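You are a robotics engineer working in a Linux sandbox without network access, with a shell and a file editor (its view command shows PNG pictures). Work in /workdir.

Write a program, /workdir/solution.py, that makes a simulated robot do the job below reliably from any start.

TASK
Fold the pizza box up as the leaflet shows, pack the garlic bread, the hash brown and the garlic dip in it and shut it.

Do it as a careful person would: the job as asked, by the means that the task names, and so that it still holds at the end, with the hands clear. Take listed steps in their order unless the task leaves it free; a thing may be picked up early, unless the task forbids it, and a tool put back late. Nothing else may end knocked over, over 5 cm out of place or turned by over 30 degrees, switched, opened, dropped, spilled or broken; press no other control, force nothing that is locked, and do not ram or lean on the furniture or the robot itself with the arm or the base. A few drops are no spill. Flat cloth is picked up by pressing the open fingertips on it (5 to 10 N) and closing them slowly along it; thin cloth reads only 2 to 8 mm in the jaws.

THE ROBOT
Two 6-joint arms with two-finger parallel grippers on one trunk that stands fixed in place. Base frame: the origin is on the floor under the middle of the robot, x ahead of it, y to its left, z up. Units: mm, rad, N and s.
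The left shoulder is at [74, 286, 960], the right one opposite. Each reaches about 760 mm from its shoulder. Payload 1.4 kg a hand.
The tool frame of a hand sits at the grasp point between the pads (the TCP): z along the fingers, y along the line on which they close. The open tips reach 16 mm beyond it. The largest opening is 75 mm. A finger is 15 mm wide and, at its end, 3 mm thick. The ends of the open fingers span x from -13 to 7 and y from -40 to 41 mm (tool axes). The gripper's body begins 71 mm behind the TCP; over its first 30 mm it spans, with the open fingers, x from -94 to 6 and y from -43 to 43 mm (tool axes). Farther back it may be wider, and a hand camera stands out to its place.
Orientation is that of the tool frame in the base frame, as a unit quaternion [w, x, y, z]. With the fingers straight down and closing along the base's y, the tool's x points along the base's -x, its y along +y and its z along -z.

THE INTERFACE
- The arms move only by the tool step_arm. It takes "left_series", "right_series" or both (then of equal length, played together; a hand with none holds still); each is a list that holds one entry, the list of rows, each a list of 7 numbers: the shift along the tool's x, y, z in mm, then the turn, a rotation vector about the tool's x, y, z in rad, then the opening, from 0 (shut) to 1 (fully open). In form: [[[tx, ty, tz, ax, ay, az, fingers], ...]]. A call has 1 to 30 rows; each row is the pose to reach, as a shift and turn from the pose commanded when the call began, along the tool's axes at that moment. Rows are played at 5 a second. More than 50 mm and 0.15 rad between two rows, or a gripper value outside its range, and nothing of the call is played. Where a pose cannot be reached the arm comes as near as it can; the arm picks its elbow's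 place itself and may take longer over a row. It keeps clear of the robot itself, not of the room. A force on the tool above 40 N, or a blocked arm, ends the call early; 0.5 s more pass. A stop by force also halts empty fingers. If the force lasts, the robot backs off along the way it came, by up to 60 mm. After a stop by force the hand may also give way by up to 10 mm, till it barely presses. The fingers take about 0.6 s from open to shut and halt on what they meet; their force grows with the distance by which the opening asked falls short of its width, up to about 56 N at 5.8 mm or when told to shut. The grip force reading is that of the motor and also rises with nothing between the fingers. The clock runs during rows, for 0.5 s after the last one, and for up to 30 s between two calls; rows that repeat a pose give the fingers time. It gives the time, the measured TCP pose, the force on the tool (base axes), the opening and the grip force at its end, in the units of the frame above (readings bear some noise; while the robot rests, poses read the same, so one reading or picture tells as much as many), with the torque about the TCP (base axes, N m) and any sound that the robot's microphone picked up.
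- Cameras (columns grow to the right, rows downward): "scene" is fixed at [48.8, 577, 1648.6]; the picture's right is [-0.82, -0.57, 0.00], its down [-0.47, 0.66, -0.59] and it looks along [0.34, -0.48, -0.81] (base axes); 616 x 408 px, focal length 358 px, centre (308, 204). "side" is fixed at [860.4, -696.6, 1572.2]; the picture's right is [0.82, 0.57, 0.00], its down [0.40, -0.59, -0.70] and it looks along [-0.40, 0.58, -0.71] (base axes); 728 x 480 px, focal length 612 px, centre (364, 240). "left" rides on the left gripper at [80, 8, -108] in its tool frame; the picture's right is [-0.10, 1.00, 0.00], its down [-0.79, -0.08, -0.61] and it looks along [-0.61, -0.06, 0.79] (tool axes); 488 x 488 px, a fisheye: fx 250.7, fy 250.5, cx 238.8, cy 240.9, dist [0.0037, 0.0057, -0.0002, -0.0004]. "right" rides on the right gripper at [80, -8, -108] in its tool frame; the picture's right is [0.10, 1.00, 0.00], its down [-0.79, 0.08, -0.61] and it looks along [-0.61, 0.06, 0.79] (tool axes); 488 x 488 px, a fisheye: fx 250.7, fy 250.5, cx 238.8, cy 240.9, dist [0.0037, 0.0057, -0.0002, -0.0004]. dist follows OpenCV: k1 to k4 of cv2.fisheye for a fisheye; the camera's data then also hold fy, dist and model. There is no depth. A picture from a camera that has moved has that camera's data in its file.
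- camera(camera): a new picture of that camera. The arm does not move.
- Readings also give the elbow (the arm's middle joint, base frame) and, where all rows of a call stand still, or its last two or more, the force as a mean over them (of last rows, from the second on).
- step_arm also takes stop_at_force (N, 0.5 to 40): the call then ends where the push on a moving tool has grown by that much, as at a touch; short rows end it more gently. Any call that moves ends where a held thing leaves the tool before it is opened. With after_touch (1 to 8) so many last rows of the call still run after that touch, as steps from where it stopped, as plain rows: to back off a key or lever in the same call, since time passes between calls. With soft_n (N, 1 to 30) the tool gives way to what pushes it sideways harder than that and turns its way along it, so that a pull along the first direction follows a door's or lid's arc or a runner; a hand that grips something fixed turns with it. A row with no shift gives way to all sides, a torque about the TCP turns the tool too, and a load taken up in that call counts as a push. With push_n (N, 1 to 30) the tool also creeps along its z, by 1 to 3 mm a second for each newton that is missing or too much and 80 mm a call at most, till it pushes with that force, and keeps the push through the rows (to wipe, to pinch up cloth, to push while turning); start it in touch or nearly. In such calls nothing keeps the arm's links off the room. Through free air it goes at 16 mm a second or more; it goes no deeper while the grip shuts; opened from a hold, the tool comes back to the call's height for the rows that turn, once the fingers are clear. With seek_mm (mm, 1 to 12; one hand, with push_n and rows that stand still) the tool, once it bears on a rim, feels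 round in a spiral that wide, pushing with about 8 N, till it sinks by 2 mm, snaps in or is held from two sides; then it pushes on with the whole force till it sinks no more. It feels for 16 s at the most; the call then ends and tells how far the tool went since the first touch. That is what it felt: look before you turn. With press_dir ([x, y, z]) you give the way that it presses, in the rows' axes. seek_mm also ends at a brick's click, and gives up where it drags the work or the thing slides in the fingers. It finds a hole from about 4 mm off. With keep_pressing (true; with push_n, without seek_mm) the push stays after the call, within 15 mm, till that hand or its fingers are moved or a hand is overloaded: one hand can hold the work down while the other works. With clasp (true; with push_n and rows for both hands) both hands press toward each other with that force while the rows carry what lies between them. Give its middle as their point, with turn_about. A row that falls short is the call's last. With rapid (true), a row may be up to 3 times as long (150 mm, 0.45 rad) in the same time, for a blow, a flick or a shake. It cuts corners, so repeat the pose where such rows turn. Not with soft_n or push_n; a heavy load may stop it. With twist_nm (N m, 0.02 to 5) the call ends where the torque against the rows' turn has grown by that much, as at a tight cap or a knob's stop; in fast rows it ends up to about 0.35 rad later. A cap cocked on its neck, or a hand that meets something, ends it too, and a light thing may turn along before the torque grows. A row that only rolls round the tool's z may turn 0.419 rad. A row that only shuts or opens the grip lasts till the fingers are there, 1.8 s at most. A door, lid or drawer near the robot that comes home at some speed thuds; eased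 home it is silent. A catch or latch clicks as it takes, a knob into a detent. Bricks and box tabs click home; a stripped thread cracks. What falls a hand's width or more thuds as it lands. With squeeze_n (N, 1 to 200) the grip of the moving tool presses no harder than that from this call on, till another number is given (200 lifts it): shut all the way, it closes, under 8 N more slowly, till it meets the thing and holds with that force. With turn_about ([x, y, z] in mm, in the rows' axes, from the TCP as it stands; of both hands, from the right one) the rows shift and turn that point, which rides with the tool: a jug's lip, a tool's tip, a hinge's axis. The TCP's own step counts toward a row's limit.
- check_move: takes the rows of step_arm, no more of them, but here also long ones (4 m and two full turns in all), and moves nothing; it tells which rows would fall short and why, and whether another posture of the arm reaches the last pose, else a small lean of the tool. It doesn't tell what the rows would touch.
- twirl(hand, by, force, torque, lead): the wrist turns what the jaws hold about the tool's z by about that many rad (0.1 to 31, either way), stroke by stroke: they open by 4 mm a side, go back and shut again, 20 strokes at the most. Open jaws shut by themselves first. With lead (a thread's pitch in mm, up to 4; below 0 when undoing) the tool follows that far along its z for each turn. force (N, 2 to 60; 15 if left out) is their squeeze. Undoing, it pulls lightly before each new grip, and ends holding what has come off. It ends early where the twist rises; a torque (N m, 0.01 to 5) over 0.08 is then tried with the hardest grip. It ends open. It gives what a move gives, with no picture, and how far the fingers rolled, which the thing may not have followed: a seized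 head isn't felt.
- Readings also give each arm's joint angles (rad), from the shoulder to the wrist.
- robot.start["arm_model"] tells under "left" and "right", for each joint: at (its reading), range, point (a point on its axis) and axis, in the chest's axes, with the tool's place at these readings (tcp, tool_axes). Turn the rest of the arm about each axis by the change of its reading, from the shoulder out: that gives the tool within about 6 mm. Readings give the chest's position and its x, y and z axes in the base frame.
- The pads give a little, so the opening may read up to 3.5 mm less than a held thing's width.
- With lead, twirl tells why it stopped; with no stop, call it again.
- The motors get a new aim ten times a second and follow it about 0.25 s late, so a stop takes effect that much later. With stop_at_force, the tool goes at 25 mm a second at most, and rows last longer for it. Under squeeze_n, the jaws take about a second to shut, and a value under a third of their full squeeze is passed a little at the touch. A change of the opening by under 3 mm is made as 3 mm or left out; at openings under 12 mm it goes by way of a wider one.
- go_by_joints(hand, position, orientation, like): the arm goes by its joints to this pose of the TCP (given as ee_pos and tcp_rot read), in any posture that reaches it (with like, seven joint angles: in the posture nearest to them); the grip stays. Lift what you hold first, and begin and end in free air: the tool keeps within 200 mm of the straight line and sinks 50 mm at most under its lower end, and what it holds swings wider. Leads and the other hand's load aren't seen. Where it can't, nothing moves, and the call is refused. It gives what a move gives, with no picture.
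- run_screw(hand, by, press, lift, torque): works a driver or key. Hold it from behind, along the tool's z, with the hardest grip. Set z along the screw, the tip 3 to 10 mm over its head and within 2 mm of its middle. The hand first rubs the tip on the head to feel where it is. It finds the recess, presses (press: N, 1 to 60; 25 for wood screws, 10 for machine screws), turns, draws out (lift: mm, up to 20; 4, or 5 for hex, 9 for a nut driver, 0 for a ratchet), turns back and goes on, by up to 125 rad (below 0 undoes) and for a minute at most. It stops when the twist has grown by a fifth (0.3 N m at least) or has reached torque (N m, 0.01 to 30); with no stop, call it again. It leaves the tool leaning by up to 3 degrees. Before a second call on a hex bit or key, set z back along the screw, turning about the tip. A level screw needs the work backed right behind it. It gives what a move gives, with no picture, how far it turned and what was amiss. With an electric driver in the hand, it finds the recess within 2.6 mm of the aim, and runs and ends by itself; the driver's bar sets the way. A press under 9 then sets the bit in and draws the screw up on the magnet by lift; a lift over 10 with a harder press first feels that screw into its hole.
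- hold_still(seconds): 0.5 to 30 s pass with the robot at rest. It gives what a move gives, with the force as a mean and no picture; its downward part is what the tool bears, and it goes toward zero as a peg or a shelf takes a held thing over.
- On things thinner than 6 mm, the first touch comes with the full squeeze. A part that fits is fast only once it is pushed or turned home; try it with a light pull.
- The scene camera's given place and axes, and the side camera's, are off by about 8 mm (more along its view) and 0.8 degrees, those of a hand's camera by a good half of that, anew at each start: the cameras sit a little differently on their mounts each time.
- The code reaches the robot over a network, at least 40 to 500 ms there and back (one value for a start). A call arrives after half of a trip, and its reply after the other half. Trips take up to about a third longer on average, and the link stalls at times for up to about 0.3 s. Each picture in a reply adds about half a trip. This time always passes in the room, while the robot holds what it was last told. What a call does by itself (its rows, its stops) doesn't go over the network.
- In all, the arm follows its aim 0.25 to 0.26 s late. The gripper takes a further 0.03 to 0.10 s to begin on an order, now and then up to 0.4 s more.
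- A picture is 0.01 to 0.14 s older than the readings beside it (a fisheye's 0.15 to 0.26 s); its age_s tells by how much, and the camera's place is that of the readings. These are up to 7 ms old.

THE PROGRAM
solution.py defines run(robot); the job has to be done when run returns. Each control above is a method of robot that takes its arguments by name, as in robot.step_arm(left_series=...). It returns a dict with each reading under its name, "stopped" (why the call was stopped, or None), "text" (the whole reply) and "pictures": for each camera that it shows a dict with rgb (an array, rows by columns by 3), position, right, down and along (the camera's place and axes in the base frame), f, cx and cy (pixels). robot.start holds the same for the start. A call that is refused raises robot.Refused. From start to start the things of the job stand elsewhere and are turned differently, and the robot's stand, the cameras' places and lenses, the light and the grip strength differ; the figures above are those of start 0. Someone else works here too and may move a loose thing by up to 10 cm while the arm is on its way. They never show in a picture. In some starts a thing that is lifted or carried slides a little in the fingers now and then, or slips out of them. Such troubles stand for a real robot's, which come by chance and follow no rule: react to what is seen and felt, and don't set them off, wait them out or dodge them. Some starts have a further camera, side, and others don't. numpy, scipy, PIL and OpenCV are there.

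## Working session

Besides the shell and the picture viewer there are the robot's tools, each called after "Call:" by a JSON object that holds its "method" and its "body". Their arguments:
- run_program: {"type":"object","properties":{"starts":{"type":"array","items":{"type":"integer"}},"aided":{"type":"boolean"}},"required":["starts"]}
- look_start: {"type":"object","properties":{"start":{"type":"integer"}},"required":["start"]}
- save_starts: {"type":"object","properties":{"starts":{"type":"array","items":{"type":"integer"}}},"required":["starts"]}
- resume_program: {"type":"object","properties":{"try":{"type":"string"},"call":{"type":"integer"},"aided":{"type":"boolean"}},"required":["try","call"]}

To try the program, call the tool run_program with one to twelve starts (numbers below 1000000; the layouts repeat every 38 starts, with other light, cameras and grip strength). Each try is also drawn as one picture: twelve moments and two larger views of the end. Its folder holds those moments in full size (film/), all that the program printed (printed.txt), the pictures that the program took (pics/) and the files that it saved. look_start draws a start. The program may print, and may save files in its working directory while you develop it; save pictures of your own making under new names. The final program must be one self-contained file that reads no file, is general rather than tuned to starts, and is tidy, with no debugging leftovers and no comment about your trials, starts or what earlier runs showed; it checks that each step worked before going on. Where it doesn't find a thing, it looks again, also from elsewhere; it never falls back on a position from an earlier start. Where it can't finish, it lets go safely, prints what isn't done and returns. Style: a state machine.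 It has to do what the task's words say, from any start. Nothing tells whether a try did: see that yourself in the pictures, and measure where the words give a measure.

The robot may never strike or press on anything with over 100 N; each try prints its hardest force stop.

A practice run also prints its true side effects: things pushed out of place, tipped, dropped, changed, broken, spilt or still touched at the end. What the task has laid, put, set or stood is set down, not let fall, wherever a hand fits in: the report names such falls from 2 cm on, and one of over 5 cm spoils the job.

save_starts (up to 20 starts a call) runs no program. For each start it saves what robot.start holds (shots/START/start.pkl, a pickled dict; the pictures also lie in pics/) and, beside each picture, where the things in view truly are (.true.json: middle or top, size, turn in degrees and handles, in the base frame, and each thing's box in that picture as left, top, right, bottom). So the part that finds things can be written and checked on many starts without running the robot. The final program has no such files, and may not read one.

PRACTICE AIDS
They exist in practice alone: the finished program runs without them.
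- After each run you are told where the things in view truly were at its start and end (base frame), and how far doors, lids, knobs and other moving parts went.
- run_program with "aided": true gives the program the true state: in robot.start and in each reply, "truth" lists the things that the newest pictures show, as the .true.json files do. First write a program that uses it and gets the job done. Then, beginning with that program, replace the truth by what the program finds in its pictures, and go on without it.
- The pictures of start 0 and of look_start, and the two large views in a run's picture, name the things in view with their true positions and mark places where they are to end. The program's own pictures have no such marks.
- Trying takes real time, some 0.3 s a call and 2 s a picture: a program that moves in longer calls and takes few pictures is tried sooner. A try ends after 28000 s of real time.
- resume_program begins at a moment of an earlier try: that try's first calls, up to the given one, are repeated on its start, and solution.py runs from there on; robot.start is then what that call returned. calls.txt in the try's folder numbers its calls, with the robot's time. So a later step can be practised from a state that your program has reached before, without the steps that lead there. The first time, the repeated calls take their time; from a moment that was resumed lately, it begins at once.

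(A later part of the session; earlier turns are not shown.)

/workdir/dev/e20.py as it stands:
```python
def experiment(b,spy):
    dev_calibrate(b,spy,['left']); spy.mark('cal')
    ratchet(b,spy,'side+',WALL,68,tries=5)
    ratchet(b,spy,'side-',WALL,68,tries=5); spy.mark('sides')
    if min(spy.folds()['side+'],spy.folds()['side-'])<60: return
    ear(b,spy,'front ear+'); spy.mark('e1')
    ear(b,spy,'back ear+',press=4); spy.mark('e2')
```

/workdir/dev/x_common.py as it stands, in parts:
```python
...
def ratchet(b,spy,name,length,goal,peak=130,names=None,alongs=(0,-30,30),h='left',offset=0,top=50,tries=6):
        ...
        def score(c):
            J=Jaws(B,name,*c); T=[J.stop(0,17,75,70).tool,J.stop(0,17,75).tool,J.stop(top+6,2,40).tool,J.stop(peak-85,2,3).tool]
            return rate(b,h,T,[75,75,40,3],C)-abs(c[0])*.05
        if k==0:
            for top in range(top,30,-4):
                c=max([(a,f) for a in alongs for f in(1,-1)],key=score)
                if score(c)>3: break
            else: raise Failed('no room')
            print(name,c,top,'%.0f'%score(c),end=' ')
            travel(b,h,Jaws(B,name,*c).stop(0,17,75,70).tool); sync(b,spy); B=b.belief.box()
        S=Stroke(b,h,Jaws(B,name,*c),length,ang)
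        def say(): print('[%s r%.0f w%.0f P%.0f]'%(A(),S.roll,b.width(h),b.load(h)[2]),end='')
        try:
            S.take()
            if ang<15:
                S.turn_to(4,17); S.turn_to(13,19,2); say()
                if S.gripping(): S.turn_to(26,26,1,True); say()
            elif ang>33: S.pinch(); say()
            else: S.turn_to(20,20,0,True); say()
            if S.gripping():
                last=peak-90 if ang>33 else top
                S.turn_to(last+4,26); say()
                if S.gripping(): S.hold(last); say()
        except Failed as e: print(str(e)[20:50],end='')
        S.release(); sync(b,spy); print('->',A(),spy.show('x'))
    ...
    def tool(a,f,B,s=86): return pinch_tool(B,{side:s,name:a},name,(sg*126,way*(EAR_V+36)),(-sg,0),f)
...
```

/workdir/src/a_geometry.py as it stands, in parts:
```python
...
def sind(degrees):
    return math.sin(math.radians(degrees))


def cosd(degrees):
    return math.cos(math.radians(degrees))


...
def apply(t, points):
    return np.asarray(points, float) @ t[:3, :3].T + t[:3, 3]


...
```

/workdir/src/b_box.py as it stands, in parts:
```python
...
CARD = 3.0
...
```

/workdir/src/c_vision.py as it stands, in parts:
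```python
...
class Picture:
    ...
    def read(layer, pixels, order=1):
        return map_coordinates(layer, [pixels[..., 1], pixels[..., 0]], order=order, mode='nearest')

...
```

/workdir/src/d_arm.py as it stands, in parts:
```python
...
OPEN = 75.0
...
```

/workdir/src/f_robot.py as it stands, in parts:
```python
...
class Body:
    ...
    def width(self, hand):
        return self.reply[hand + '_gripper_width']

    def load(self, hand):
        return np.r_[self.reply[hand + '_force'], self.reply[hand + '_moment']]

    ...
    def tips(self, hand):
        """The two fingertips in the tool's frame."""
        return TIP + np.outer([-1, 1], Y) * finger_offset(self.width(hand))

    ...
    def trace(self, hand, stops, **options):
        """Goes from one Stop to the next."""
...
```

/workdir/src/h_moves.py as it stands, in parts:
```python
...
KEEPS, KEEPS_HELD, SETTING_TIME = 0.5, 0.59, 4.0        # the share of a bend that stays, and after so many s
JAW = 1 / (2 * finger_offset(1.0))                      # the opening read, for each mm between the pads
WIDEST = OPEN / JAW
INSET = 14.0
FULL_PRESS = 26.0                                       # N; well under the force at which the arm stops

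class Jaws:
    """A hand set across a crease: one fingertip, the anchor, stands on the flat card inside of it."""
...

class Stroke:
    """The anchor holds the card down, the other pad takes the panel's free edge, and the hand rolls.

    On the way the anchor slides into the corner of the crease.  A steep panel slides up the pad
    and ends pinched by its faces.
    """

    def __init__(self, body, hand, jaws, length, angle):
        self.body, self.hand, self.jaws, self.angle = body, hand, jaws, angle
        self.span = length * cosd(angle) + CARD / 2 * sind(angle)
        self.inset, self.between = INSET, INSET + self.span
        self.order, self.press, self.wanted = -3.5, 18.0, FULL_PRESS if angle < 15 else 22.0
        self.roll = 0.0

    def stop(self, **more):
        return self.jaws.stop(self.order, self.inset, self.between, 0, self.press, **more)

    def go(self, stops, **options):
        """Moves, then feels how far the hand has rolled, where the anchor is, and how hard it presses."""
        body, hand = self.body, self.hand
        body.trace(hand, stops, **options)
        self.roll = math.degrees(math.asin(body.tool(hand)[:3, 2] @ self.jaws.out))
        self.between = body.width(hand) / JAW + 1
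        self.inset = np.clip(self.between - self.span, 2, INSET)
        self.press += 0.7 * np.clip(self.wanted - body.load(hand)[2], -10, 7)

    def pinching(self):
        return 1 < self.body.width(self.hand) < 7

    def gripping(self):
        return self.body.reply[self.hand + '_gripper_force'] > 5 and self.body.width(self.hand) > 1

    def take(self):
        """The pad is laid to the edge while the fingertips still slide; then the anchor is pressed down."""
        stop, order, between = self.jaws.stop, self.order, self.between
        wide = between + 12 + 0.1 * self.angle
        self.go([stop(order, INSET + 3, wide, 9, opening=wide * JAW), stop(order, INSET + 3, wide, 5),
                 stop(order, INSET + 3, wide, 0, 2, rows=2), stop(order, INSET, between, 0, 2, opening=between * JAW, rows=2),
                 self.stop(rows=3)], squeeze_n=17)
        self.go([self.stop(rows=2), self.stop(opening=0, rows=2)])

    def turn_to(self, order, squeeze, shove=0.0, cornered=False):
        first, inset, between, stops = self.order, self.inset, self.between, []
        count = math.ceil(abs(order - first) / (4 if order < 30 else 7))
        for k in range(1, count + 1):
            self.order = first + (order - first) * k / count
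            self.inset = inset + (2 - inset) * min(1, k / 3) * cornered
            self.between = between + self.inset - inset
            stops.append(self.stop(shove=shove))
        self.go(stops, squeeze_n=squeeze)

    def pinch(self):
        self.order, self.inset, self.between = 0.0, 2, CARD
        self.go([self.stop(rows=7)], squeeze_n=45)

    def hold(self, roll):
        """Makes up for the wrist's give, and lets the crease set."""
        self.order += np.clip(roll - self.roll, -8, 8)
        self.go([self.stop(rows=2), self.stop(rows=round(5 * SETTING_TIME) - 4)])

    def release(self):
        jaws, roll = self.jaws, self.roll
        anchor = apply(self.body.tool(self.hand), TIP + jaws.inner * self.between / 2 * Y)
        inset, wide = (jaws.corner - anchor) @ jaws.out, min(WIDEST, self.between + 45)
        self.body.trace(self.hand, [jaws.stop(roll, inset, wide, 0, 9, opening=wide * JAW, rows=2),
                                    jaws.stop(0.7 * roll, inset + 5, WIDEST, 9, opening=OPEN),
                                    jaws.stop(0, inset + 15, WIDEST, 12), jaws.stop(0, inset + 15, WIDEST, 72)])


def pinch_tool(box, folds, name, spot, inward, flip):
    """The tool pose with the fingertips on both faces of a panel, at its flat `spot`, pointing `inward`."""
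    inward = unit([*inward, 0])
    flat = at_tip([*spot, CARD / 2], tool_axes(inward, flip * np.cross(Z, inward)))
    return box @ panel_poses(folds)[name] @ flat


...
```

Call:
{"method": "run_program", "body": {"starts": [35,73], "aided": true}}

```text
start 35: the program ran to its end; ended at 200 s after 85 calls; force stops 1, the hardest at 40 N; side effects: none; picture: runs/028_start35/film.png
truly, at the start (base frame, mm): pizza box middle [405.0, 235.0, 741.0], turned -11.0 degrees; garlic bread middle [444.0, -226.0, 760.0], turned -170.0 degrees; pizza box inside top [406.0, 237.0, 743.0], turned -11.0 degrees; hash brown middle [444.0, -136.0, 759.0], turned -180.0 degrees; garlic dip middle [415.0, -56.0, 764.0], turned -162.0 degrees; pizza box left front ear middle [257.0, 129.0, 741.0], turned to -0.0 degrees (shut 90.0, open 0.0); pizza box front wall middle [380.0, 107.0, 741.0], turned to -0.0 degrees (shut 90.0, open 0.0); pizza box wall top middle [375.0, 80.0, 741.0], turned to 0.0 degrees (shut 90.0, open 0.0); pizza box inner wall middle [370.0, 53.0, 741.0], turned to 0.0 degrees (shut 90.0, open 0.0); pizza box left side middle [282.0, 259.0, 741.0], turned to 0.0 degrees (shut 90.0, open 0.0); pizza box right front ear middle [503.0, 81.0, 741.0], turned to -0.0 degrees (shut 90.0, open 0.0); order board middle [435.0, -142.0, 745.0], turned -174.0 degrees; pizza box right side middle [529.0, 211.0, 741.0], turned to 0.0 degrees (shut 90.0, open 0.0); pizza box left back ear middle [307.0, 387.0, 741.0], turned to 0.0 degrees (shut 90.0, open 0.0); pizza box back wall middle [431.0, 363.0, 741.0], turned to -0.0 degrees (shut 90.0, open 0.0); pizza box right back ear middle [554.0, 339.0, 741.0], turned to 0.0 degrees (shut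 90.0, open 0.0)
truly, at the end (base frame, mm): pizza box middle [427.0, 236.0, 741.0], turned -11.0 degrees; garlic bread middle [444.0, -226.0, 760.0], turned -170.0 degrees; pizza box inside top [427.0, 238.0, 743.0], turned -11.0 degrees; hash brown middle [444.0, -136.0, 759.0], turned -180.0 degrees; garlic dip middle [415.0, -56.0, 764.0], turned -162.0 degrees; pizza box left side middle [305.0, 261.0, 750.0], turned to 21.0 degrees (shut 90.0, open 0.0); pizza box left back ear middle [331.0, 388.0, 750.0], turned to 0.1 degrees (shut 90.0, open 0.0); pizza box left front ear middle [280.0, 131.0, 750.0], turned to 0.0 degrees (shut 90.0, open 0.0); pizza box front wall middle [401.0, 108.0, 742.0], turned to 0.3 degrees (shut 90.0, open 0.0); pizza box back wall middle [452.0, 365.0, 742.0], turned to 0.1 degrees (shut 90.0, open 0.0); pizza box wall top middle [396.0, 81.0, 742.0], turned to -0.1 degrees (shut 90.0, open 0.0); pizza box inner wall middle [391.0, 55.0, 742.0], turned to -0.1 degrees (shut 90.0, open 0.0); pizza box right side middle [550.0, 212.0, 744.0], turned to 4.9 degrees (shut 90.0, open 0.0); pizza box left lid wing middle [364.0, 514.0, 742.0], turned to 0.0 degrees (shut 90.0, open 0.0); order board middle [435.0, -142.0, 745.0], turned -174.0 degrees; pizza box right back ear middle [575.0, 340.0, 744.0], turned to 0.1 degrees (shut 90.0, open 0.0)
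truly, parts that move: pizza box left front ear turns from 90 (shut) to 0 (open) degrees: -0 at the start, -0 to 0.1 on the way, 0 at the end; pizza box front wall turns from 90 (shut) to 0 (open) degrees: -0 at the start, -0 to 0.7 on the way, 0.3 at the end; pizza box wall top turns from 90 (shut) to 0 (open) degrees: 0 at the start, -0.1 to 0 on the way, -0.1 at the end; pizza box inner wall turns from 90 (shut) to 0 (open) degrees: 0 at the start, -0.1 to 0 on the way, -0.1 at the end; pizza box left side turns from 90 (shut) to 0 (open) degrees: 0 at the start, 0 to 49.5 on the way, 21 at the end; pizza box right front ear turns from 90 (shut) to 0 (open) degrees: -0 at the start, -0 to 0.2 on the way, 0.2 at the end; pizza box right side turns from 90 (shut) to 0 (open) degrees: 0 at the start, 0 to 19.8 on the way, 4.9 at the end; pizza box left back ear turns from 90 (shut) to 0 (open) degrees: 0 at the start, 0 to 0.1 on the way, 0.1 at the end
box [403.9 235.3 -11. ]  box 405 235 -11 
== cal @9 t=14
side+ (0, 1) 50 22 [18 r12 w53 P26][3 r22 w13 P24]-> 3  box 411 235 -11 
[20 r12 w54 P23][2 r24 w18 P25]-> 3  box 411 237 -12 
[19 r12 w54 P26][3 r23 w18 P26]-> 3  box 411 239 -12 
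[18 r12 w56 P24][5 r22 w18 P27]-> 5  box 416 239 -13 
[19 r13 w55 P27][5 r21 w0 P24]-> 5  box 422 239 -13 
side- (0, 1) 42 6 [21 r14 w59 P26][5 r23 w19 P19]-> 5  box 418 238 -13 
[22 r14 w59 P27][6 r22 w0 P19]-> 6  box 418 237 -12 
[22 r14 w58 P28]: stopped in row 4 (left hand)-> 6  box 419 237 -12 
[27 r14 w54 P16][8 r24 w21 P15]-> 7  box 421 236 -12 
[28 r14 w56 P18][29 r26 w43 P17][50 r47 w43 P20][44 r42 w43 P26]-> 21  box 427 236 -11 
== sides @85 t=200

start 73: the program ran to its end; ended at 119 s after 52 calls; force stops 3, the hardest at 48 N; side effects: order box left side is still touched; picture: runs/028_start73/film.png
truly, at the start (base frame, mm): pizza box middle [406.0, 235.0, 741.0], turned -11.0 degrees; garlic bread middle [444.0, -227.0, 760.0], turned -170.0 degrees; pizza box inside top [406.0, 236.0, 743.0], turned -11.0 degrees; hash brown middle [444.0, -136.0, 759.0], turned -180.0 degrees; garlic dip middle [415.0, -56.0, 764.0], turned -162.0 degrees; pizza box left front ear middle [257.0, 129.0, 741.0], turned to -0.0 degrees (shut 90.0, open 0.0); pizza box front wall middle [380.0, 106.0, 741.0], turned to -0.0 degrees (shut 90.0, open 0.0); pizza box wall top middle [375.0, 80.0, 741.0], turned to 0.0 degrees (shut 90.0, open 0.0); pizza box inner wall middle [370.0, 53.0, 741.0], turned to 0.0 degrees (shut 90.0, open 0.0); order board middle [435.0, -142.0, 745.0], turned -174.0 degrees; pizza box left side middle [282.0, 259.0, 741.0], turned to 0.0 degrees (shut 90.0, open 0.0); pizza box right front ear middle [503.0, 81.0, 741.0], turned to -0.0 degrees (shut 90.0, open 0.0); pizza box right side middle [529.0, 211.0, 741.0], turned to 0.0 degrees (shut 90.0, open 0.0); pizza box left back ear middle [307.0, 387.0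, 741.0], turned to 0.0 degrees (shut 90.0, open 0.0); pizza box back wall middle [431.0, 363.0, 741.0], turned to -0.0 degrees (shut 90.0, open 0.0); pizza box right back ear middle [554.0, 338.0, 741.0], turned to 0.0 degrees (shut 90.0, open 0.0)
truly, at the end (base frame, mm): pizza box middle [390.0, 240.0, 741.0], turned -12.0 degrees; garlic bread middle [444.0, -227.0, 760.0], turned -170.0 degrees; pizza box inside top [390.0, 242.0, 743.0], turned -12.0 degrees; hash brown middle [444.0, -136.0, 759.0], turned -180.0 degrees; garlic dip middle [415.0, -56.0, 764.0], turned -162.0 degrees; pizza box left side middle [267.0, 266.0, 741.0], turned to -0.0 degrees (shut 90.0, open 0.0); pizza box left front ear middle [240.0, 136.0, 742.0], turned to 0.6 degrees (shut 90.0, open 0.0); pizza box left back ear middle [293.0, 393.0, 742.0], turned to 0.5 degrees (shut 90.0, open 0.0); pizza box front wall middle [364.0, 112.0, 742.0], turned to 0.2 degrees (shut 90.0, open 0.0); pizza box back wall middle [416.0, 368.0, 741.0], turned to 0.0 degrees (shut 90.0, open 0.0); pizza box wall top middle [358.0, 85.0, 742.0], turned to -0.0 degrees (shut 90.0, open 0.0); pizza box inner wall middle [353.0, 59.0, 742.0], turned to -0.0 degrees (shut 90.0, open 0.0); order board middle [435.0, -142.0, 745.0], turned -174.0 degrees; pizza box right side middle [506.0, 216.0, 758.0], turned to 44.0 degrees (shut 90.0, open 0.0); pizza box left lid wing middle [329.0, 518.0, 742.0], turned to 0.1 degrees (shut 90.0, open 0.0); pizza box right front ear middle [480.0, 87.0, 758.0], turned to -0.0 degrees (shut 90.0, open 0.0)
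truly, parts that move: pizza box left front ear turns from 90 (shut) to 0 (open) degrees: -0 at the start, -0 to 0.6 on the way, 0.6 at the end; pizza box front wall turns from 90 (shut) to 0 (open) degrees: -0 at the start, -0 to 0.4 on the way, 0.2 at the end; pizza box wall top turns from 90 (shut) to 0 (open) degrees: 0 at the start, 0 to 0 on the way, -0 at the end; pizza box inner wall turns from 90 (shut) to 0 (open) degrees: 0 at the start, 0 to 0 on the way, -0 at the end; pizza box left side turns from 90 (shut) to 0 (open) degrees: 0 at the start, 0 to 0.1 on the way, -0 at the end; pizza box right front ear turns from 90 (shut) to 0 (open) degrees: -0 at the start, -0 to -0 on the way, -0 at the end; pizza box right side turns from 90 (shut) to 0 (open) degrees: 0 at the start, 0 to 81.8 on the way, 44 at the end; pizza box left back ear turns from 90 (shut) to 0 (open) degrees: 0 at the start, 0 to 0.5 on the way, 0.5 at the end
box [405.  235.1 -11. ]  box 406 235 -11 
== cal @9 t=13
side+ (0, 1) 50 22 [20 r13 w57 P23][4 r22 w22 P26]-> 4  box 406 236 -11 
[20 r13 w56 P24][5 r20 w0 P25]-> 5  box 409 236 -11 
[21 r13 w57 P26][6 r22 w18 P26]-> 6  box 409 236 -11 
[26 r13 w57 P24][28 r25 w43 P25]: stopped in row 4 (left hand)-> 16  box 394 241 -12 
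[39 r19 w43 P23][78 r55 w35 P22][82 r52 w26 P24]-> 44  box 394 240 -11 
side- (0, 1) 46 6 : stopped in row 4 (left hand)FAILED the left arm stopped: stopped in row 3 (left hand): the force on the tool passed its limit at 48 N (the readings are from after the stop); the commanded pose is now the measured one
```

```bash
cd /workdir; python3 dev/calls.py 028_start73 34 52 left side+ side-; python3 dev/calls.py 028_start35 47 85 left side-; python3 - <<'P'
import pickle,glob
D=pickle.load(open(glob.glob('/workdir/runs/028_start73/log.pkl')[0],'rb'))
for e in D['log'][-3:]: print(e['n'],e['reply']['text'][:420].replace('\n',' '))
P
```

```text
34 90,-0,3 / 150,-0,0 z -2,-0 w58 g14 F 0,-0,24 box 411,236,-11 6,0 
35 91,1,3 / 150,2,8 z 5,0 w58 g15 F 0,-0,25 box 411,236,-11 15,0 
36 89,2,2 / 146,2,15 z 13,1 w57 g15 F 4,-1,24 box 411,236,-11 26,0 
37 102,2,1 / 142,2,19 z 25,1 w43 g25 F 3,-1,25 box 405,238,-11 28,0 
38 105,-1,8 / 128,-1,32 z 47,-1 w33 g0 F -1,-1,4 box 407,237,-11 21,0 STOP
39 93,-0,62 / 170,1,58 z -4,1 w75 g0 F 0,-0,-0 box 394,241,-12 16,0 
41 87,-2,0 / 146,-2,-5 z -5,-1 w58 g0 F -4,-0,30 box 394,241,-12 16,0 
42 98,-1,2 / 146,-1,-1 z -3,-0 w47 g15 F 2,1,27 box 395,241,-12 16,0 
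43 102,-0,4 / 144,-0,18 z 19,-0 w43 g18 F -1,1,23 box 394,241,-12 39,0 
44 103,1,14 / 124,1,44 z 55,0 w35 g16 F -6,1,22 box 395,241,-12 78,0 
45 105,-1,22 / 121,-1,44 z 52,-1 w26 g22 F -7,1,24 box 400,240,-12 82,0 
46 87,1,63 / 164,-0,57 z -4,1 w75 g0 F -2,1,-0 box 394,240,-11 44,0 
48 -90,2,73 / -167,2,78 z -4,1 w75 g0 F 1,-0,-1 box 394,240,-11 44,0 
50 -100,0,4 / -161,-0,4 z -1,1 w59 g0 F 1,-1,22 box 393,240,-12 44,0 
51 -120,-1,5 / -125,-1,5 z 0,1 w6 g2 F 0,-1,11 box 390,240,-12 44,-0 STOP
52 -111,-1,4 / -183,-2,10 z -5,0 w70 g0 F -1,-3,12 box 390,240,-12 44,-0 STOP
47 -83,-3,72 / -160,-4,72 z 0,0 w75 g0 F 1,0,-1 box 422,239,-13 -0 
49 -91,2,4 / -153,1,2 z 2,1 w60 g2 F -2,-1,26 box 420,239,-13 1 
50 -91,2,4 / -153,2,2 z 2,1 w60 g14 F -1,-0,25 box 420,239,-13 0 
51 -89,2,5 / -150,2,10 z -5,1 w60 g14 F -1,-0,26 box 420,239,-13 9 
52 -90,2,6 / -149,1,20 z -14,1 w59 g16 F -3,-1,26 box 420,239,-13 21 
53 -95,2,6 / -112,2,14 z -23,1 w19 g0 F 2,1,19 box 419,238,-13 5 
54 -78,1,75 / -155,1,75 z -0,-0 w74 g0 F 0,-0,0 box 418,238,-13 5 
56 -91,3,5 / -154,2,2 z 2,1 w60 g0 F -2,-0,23 box 416,239,-13 5 
57 -92,3,4 / -154,2,1 z 2,1 w60 g13 F -1,-1,24 box 416,239,-13 5 
58 -92,4,4 / -153,3,10 z -5,1 w60 g14 F -2,0,26 box 416,239,-13 12 
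59 -90,3,5 / -148,2,20 z -14,1 w59 g16 F -2,-0,27 box 416,239,-13 22 
60 -105,3,6 / -105,3,6 z -22,-0 w0 g40 F 0,0,19 box 418,237,-12 6 
61 -88,2,75 / -165,3,75 z -0,-0 w75 g0 F 0,-0,-0 box 418,237,-12 6 
63 -93,-0,3 / -156,-1,1 z 2,1 w61 g4 F -2,0,24 box 416,237,-13 6 
64 -94,-1,4 / -154,-1,2 z 2,0 w58 g13 F -2,-0,24 box 416,237,-13 6 
65 -91,0,5 / -151,-0,10 z -5,1 w58 g14 F -1,-1,23 box 416,237,-13 14 
66 -90,0,5 / -148,-0,19 z -14,0 w58 g16 F -1,0,28 box 416,237,-13 22 
67 -105,0,6 / -150,-1,24 z -21,0 w47 g0 F -1,0,2 box 418,237,-13 6 STOP
68 -85,-1,70 / -162,-1,68 z 1,-1 w75 g0 F 0,-0,-1 box 419,237,-12 6 
70 -95,0,1 / -158,-1,-0 z 2,0 w61 g6 F -4,-2,34 box 418,237,-13 6 
71 -93,-1,2 / -153,-2,-0 z 2,-0 w59 g13 F -2,-4,29 box 417,238,-13 6 
72 -91,-2,5 / -150,-3,10 z -5,-0 w58 g15 F -4,-4,28 box 417,238,-13 16 
73 -96,-1,6 / -150,-3,20 z -14,-0 w54 g10 F -6,-1,16 box 417,238,-13 27 
74 -107,-2,6 / -127,-2,15 z -24,-1 w21 g0 F -2,-1,15 box 422,237,-12 8 
75 -86,-1,72 / -164,0,70 z 1,-1 w75 g0 F -0,-1,-1 box 421,236,-12 7 
77 -93,1,2 / -156,0,-0 z 2,0 w61 g4 F -1,-3,35 box 420,237,-12 7 
78 -92,0,3 / -152,-0,0 z 2,-0 w58 g15 F -2,-5,32 box 419,237,-12 7 
79 -90,0,5 / -150,-0,10 z -5,0 w58 g15 F -3,-4,26 box 419,237,-12 16 
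80 -92,0,6 / -148,-0,19 z -14,-0 w56 g12 F -4,-2,18 box 419,237,-12 28 
81 -108,1,7 / -148,1,26 z -26,-0 w43 g24 F -4,-0,17 box 427,236,-11 29 
82 -108,0,10 / -139,0,42 z -47,1 w43 g24 F -5,1,20 box 427,236,-11 50 
83 -108,0,9 / -142,0,39 z -42,0 w43 g23 F -3,-0,26 box 427,236,-11 44 
84 -87,1,74 / -164,3,72 z 2,-1 w75 g0 F 2,0,-0 box 427,236,-11 21 
50 t: 111.3 left_ee_pos: [260.7, 257.4, 756.7] left_tcp_rot: [0.004, 0.786, 0.618, -0.007] left_force: [0.5, -1.3, 21.5] left_moment: [-0.12, -0.65, -0.01] left_gripper_width: 59.2 left_gripper_force: 0.0 left_joint angles: [0.41, 0.241, 0.0, 2.62, 0.283, 1.555, -1.4] left_elbow: [136.0, 266.9, 1216.0] right_ee_pos: [320.2, -95.2, 952.8] right_tcp_rot: [0.001, -0.001, 1.0, 0.003] right_force: [0.9, 0.5, 0.5] right_momen
51 t: 117.4 left_ee_pos: [267.5, 255.2, 758.3] left_tcp_rot: [0.015, 0.789, 0.614, -0.001] left_force: [0.2, -1.1, 11.2] left_mean force: [2.29, -1.18, 25.14] left_moment: [-0.03, 0.0, 0.01] left_gripper_width: 5.6 left_gripper_force: 2.1 left_joint angles: [0.408, 0.236, 0.0, 2.615, 0.267, 1.557, -1.41] left_elbow: [135.1, 267.9, 1217.1] right_ee_pos: [320.2, -95.2, 952.8] right_tcp_rot: [0.001, -0.001, 1.0, 0.003] rig
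52 t: 118.6 left_ee_pos: [245.2, 260.0, 760.5] left_tcp_rot: [-0.018, 0.786, 0.617, -0.03] left_force: [-1.6, -2.6, 11.8] left_moment: [-0.09, -0.37, -0.1] left_gripper_width: 70.4 left_gripper_force: 0.1 left_joint angles: [0.412, 0.22, 0.0, 2.621, 0.36, 1.536, -1.4] left_elbow: [131.0, 268.9, 1218.0] right_ee_pos: [320.3, -95.1, 952.8] right_tcp_rot: [0.001, -0.001, 1.0, 0.003] right_force: [-0.8, 0.5, -0.3] right_mom
```

```bash
cd /workdir
python3 - <<'P'
s=open('/workdir/src/h_moves.py').read()
a=s.index('class Stroke:'); z=s.index('def pinch_tool')
new='''class Stroke:
    """The anchor holds the card down, the other pad takes the panel's free edge, and the hand rolls.

    All hangs on friction, so the press is kept right step by step, and the squeeze is eased as the hand
    leans.  A steep panel slides up the pad and ends pinched by its faces.
    """

    def __init__(self, body, hand, jaws, length, angle):
        self.body, self.hand, self.jaws, self.angle = body, hand, jaws, angle
        span = length * cosd(angle) + CARD / 2 * sind(angle)
        self.inset = self.farthest = min(25.0, WIDEST - 6 - span)
        self.between = self.inset + span - 1
        self.flat = angle < 4.5
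        self.order, self.press, self.shove = -3.5 if self.flat else -1.5 if angle < 12 else 0.0, 17.0, 0.0
        self.wanted = FULL_PRESS if angle < 18 else 22.0
        self.roll = 0.0

    def stop(self, **more):
        return self.jaws.stop(self.order, self.inset, self.between, 0, self.press, self.shove, **more)

    def anchor_inset(self):
        anchor = apply(self.body.tool(self.hand), self.body.tips(self.hand)[int(self.jaws.inner > 0)])
        return (self.jaws.corner - anchor) @ self.jaws.out

    def go(self, stops, **options):
        """Moves, then feels how far the hand has rolled, where the anchor is, and how hard it presses."""
        body, hand = self.body, self.hand
        body.trace(hand, stops, **options)
        self.roll = math.degrees(math.asin(body.tool(hand)[:3, 2] @ self.jaws.out))
        self.between = body.width(hand) / JAW
        self.inset = np.clip(self.anchor_inset(), 0, self.farthest)
        self.press += 0.7 * np.clip(self.wanted - body.load(hand)[2], -12, 7)

    def gripping(self):
        return self.body.reply[self.hand + '_gripper_force'] > 2 and self.body.width(self.hand) > 1

    def take(self):
        """The pad is laid to the edge while the fingertips still slide; then the anchor is pressed down."""
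        stop, order, inset, between = self.jaws.stop, self.order, self.inset, self.between
        wide = between + 7
        self.go([stop(order, inset, wide, 9, opening=wide * JAW), stop(order, inset, wide, 5),
                 stop(order, inset, wide, 0, 2, rows=2), stop(order, inset, between, 0, 2, opening=between * JAW, rows=2),
                 self.stop(rows=3)], squeeze_n=self.squeeze())
        self.go([self.stop(rows=2), self.stop(opening=0, rows=2)])

    def squeeze(self):
        if self.flat and self.roll < 18:
            return 18
        if self.angle < 18:
            return np.interp(self.roll, [8, 16, 24], [14, 10, 7])
        return np.interp(self.roll, [8, 20], [10, 7])

    def roll_to(self, last):
        """Returns whether the edge is still held."""
        while self.gripping() and self.roll < last - 3 and self.order < last + 12:
            if self.roll > 0 and self.angle < 18:
                shoved = self.body.load(self.hand)[:3] @ self.jaws.out
                self.shove += np.clip(0.7 * (np.interp(self.roll, [15, 25], [7, 3]) - shoved), -3, 3)
            step = 5 if self.flat and self.roll < 18 else 8 if self.roll < 20 and self.angle < 18 else 15
            self.order += min(step, last - self.roll)
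            self.go([self.stop()], squeeze_n=self.squeeze())
        return self.gripping()

    def pinch(self, last):
        """Returns whether the panel has come to lie between the pads."""
        self.order, self.inset, self.between = 0.0, 2, CARD
        self.go([self.stop(rows=9)], squeeze_n=32)
        if not 1 < self.between < 8:
            return False
        self.order, self.wanted, self.press = last + 3, 12, self.press - 10
        self.go([self.stop()])
        self.order += np.clip(last - self.roll, -8, 8)
        return True

    def hold(self):
        self.go([self.stop(rows=2), self.stop(rows=round(5 * SETTING_TIME) - 5)])

    def release(self):
        stop, roll, inset = self.jaws.stop, self.roll, self.anchor_inset()
        wide = min(WIDEST, self.between + 45)
        self.body.trace(self.hand, [stop(roll, inset, wide, 2, 4, opening=wide * JAW, rows=2),
                                    stop(0.7 * roll, inset + 5, WIDEST, 9, opening=OPEN),
                                    stop(0, inset + 15, WIDEST, 12), stop(0, inset + 15, WIDEST, 72)])


'''
s=s[:a]+new+s[z:]
s=s.replace("INSET = 14.0\nFULL_PRESS = 26.0 ","FULL_PRESS = 27.0 ")
open('/workdir/src/h_moves.py','w').write(s)
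s=open('/workdir/dev/x_common.py').read()
a=s.index("        try:\n            S.take()"); z=s.index("        except Failed as e: print(str(e)[20:50]")
s=s[:a]+'''        go=S.go
        def loud(*a,**k): go(*a,**k); print('%s/%.0f,%.0f,%.0f'%(A(),S.roll,S.inset,b.load(h)[2]),end=' ')
        try:
            S.take(); S.go=loud
            if ang>44:
                if S.pinch(peak-90): S.hold()
            elif S.roll_to(top-4): S.hold()
'''+s[z:]
s=s.replace("J.stop(0,17,75,70).tool,J.stop(0,17,75).tool","J.stop(0,23,75,70).tool,J.stop(0,23,75).tool").replace("Jaws(B,name,*c).stop(0,17,75,70)","Jaws(B,name,*c).stop(0,23,75,70)")
open('/workdir/dev/x_common.py','w').write(s)
P
sed -i 's/tries=5/tries=6/g' dev/e20.py; dev/mk dev/e20.py; python3 dev/fake.py 35 | grep side
```

```text
side+ (0, 1) 50 22 -> 0  box 405 235 -11 
side- (0, 1) 42 11 -> 0  box 405 235 -11 
== sides @43 t=99
```

```bash
cd /workdir; ls src dev; wc -l src/* dev/*.py
```

```text
dev:
armdata.pkl
base.py
calls.py
camutil.py
e1.py
e10.py
e11.py
e12.py
e13.py
e14.py
e15.py
e16.py
e17.py
e18.py
e19.py
e2.py
e20.py
e3.py
e4.py
e5.py
e6.py
e7.py
e8.py
e9.py
fake.py
fing.py
fitarm.py
fitarm2.py
fitarm3.py
fitarm4.py
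fric.py
last
layouts.pkl
lib.py
mk
mont.py
rig.py
stiff.py
survey.py
survey2.py
survey3.py
t1.py
t2.py
t3.py
t4.py
up.py
x_common.py

src:
a_geometry.py
b_box.py
c_vision.py
d_arm.py
e_belief.py
f_robot.py
g_space.py
h_moves.py
    86 src/a_geometry.py
   130 src/b_box.py
   234 src/c_vision.py
   158 src/d_arm.py
   108 src/e_belief.py
   107 src/f_robot.py
    54 src/g_space.py
   128 src/h_moves.py
   108 dev/base.py
    11 dev/calls.py
    26 dev/camutil.py
    15 dev/e1.py
    25 dev/e10.py
    38 dev/e11.py
    19 dev/e12.py
    19 dev/e13.py
    21 dev/e14.py
     6 dev/e15.py
    16 dev/e16.py
    19 dev/e17.py
    22 dev/e18.py
    32 dev/e19.py
    28 dev/e2.py
     7 dev/e20.py
    11 dev/e3.py
    29 dev/e4.py
    26 dev/e5.py
     7 dev/e6.py
    17 dev/e7.py
    25 dev/e8.py
    19 dev/e9.py
    24 dev/fake.py
    70 dev/fing.py
    16 dev/fitarm.py
    28 dev/fitarm2.py
    29 dev/fitarm3.py
    35 dev/fitarm4.py
    22 dev/fric.py
    24 dev/lib.py
    16 dev/mont.py
    62 dev/rig.py
    11 dev/stiff.py
    17 dev/survey.py
    14 dev/survey2.py
    13 dev/survey3.py
    17 dev/t1.py
    12 dev/t2.py
    17 dev/t3.py
    12 dev/t4.py
     6 dev/up.py
    59 dev/x_common.py
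  2055 total
```

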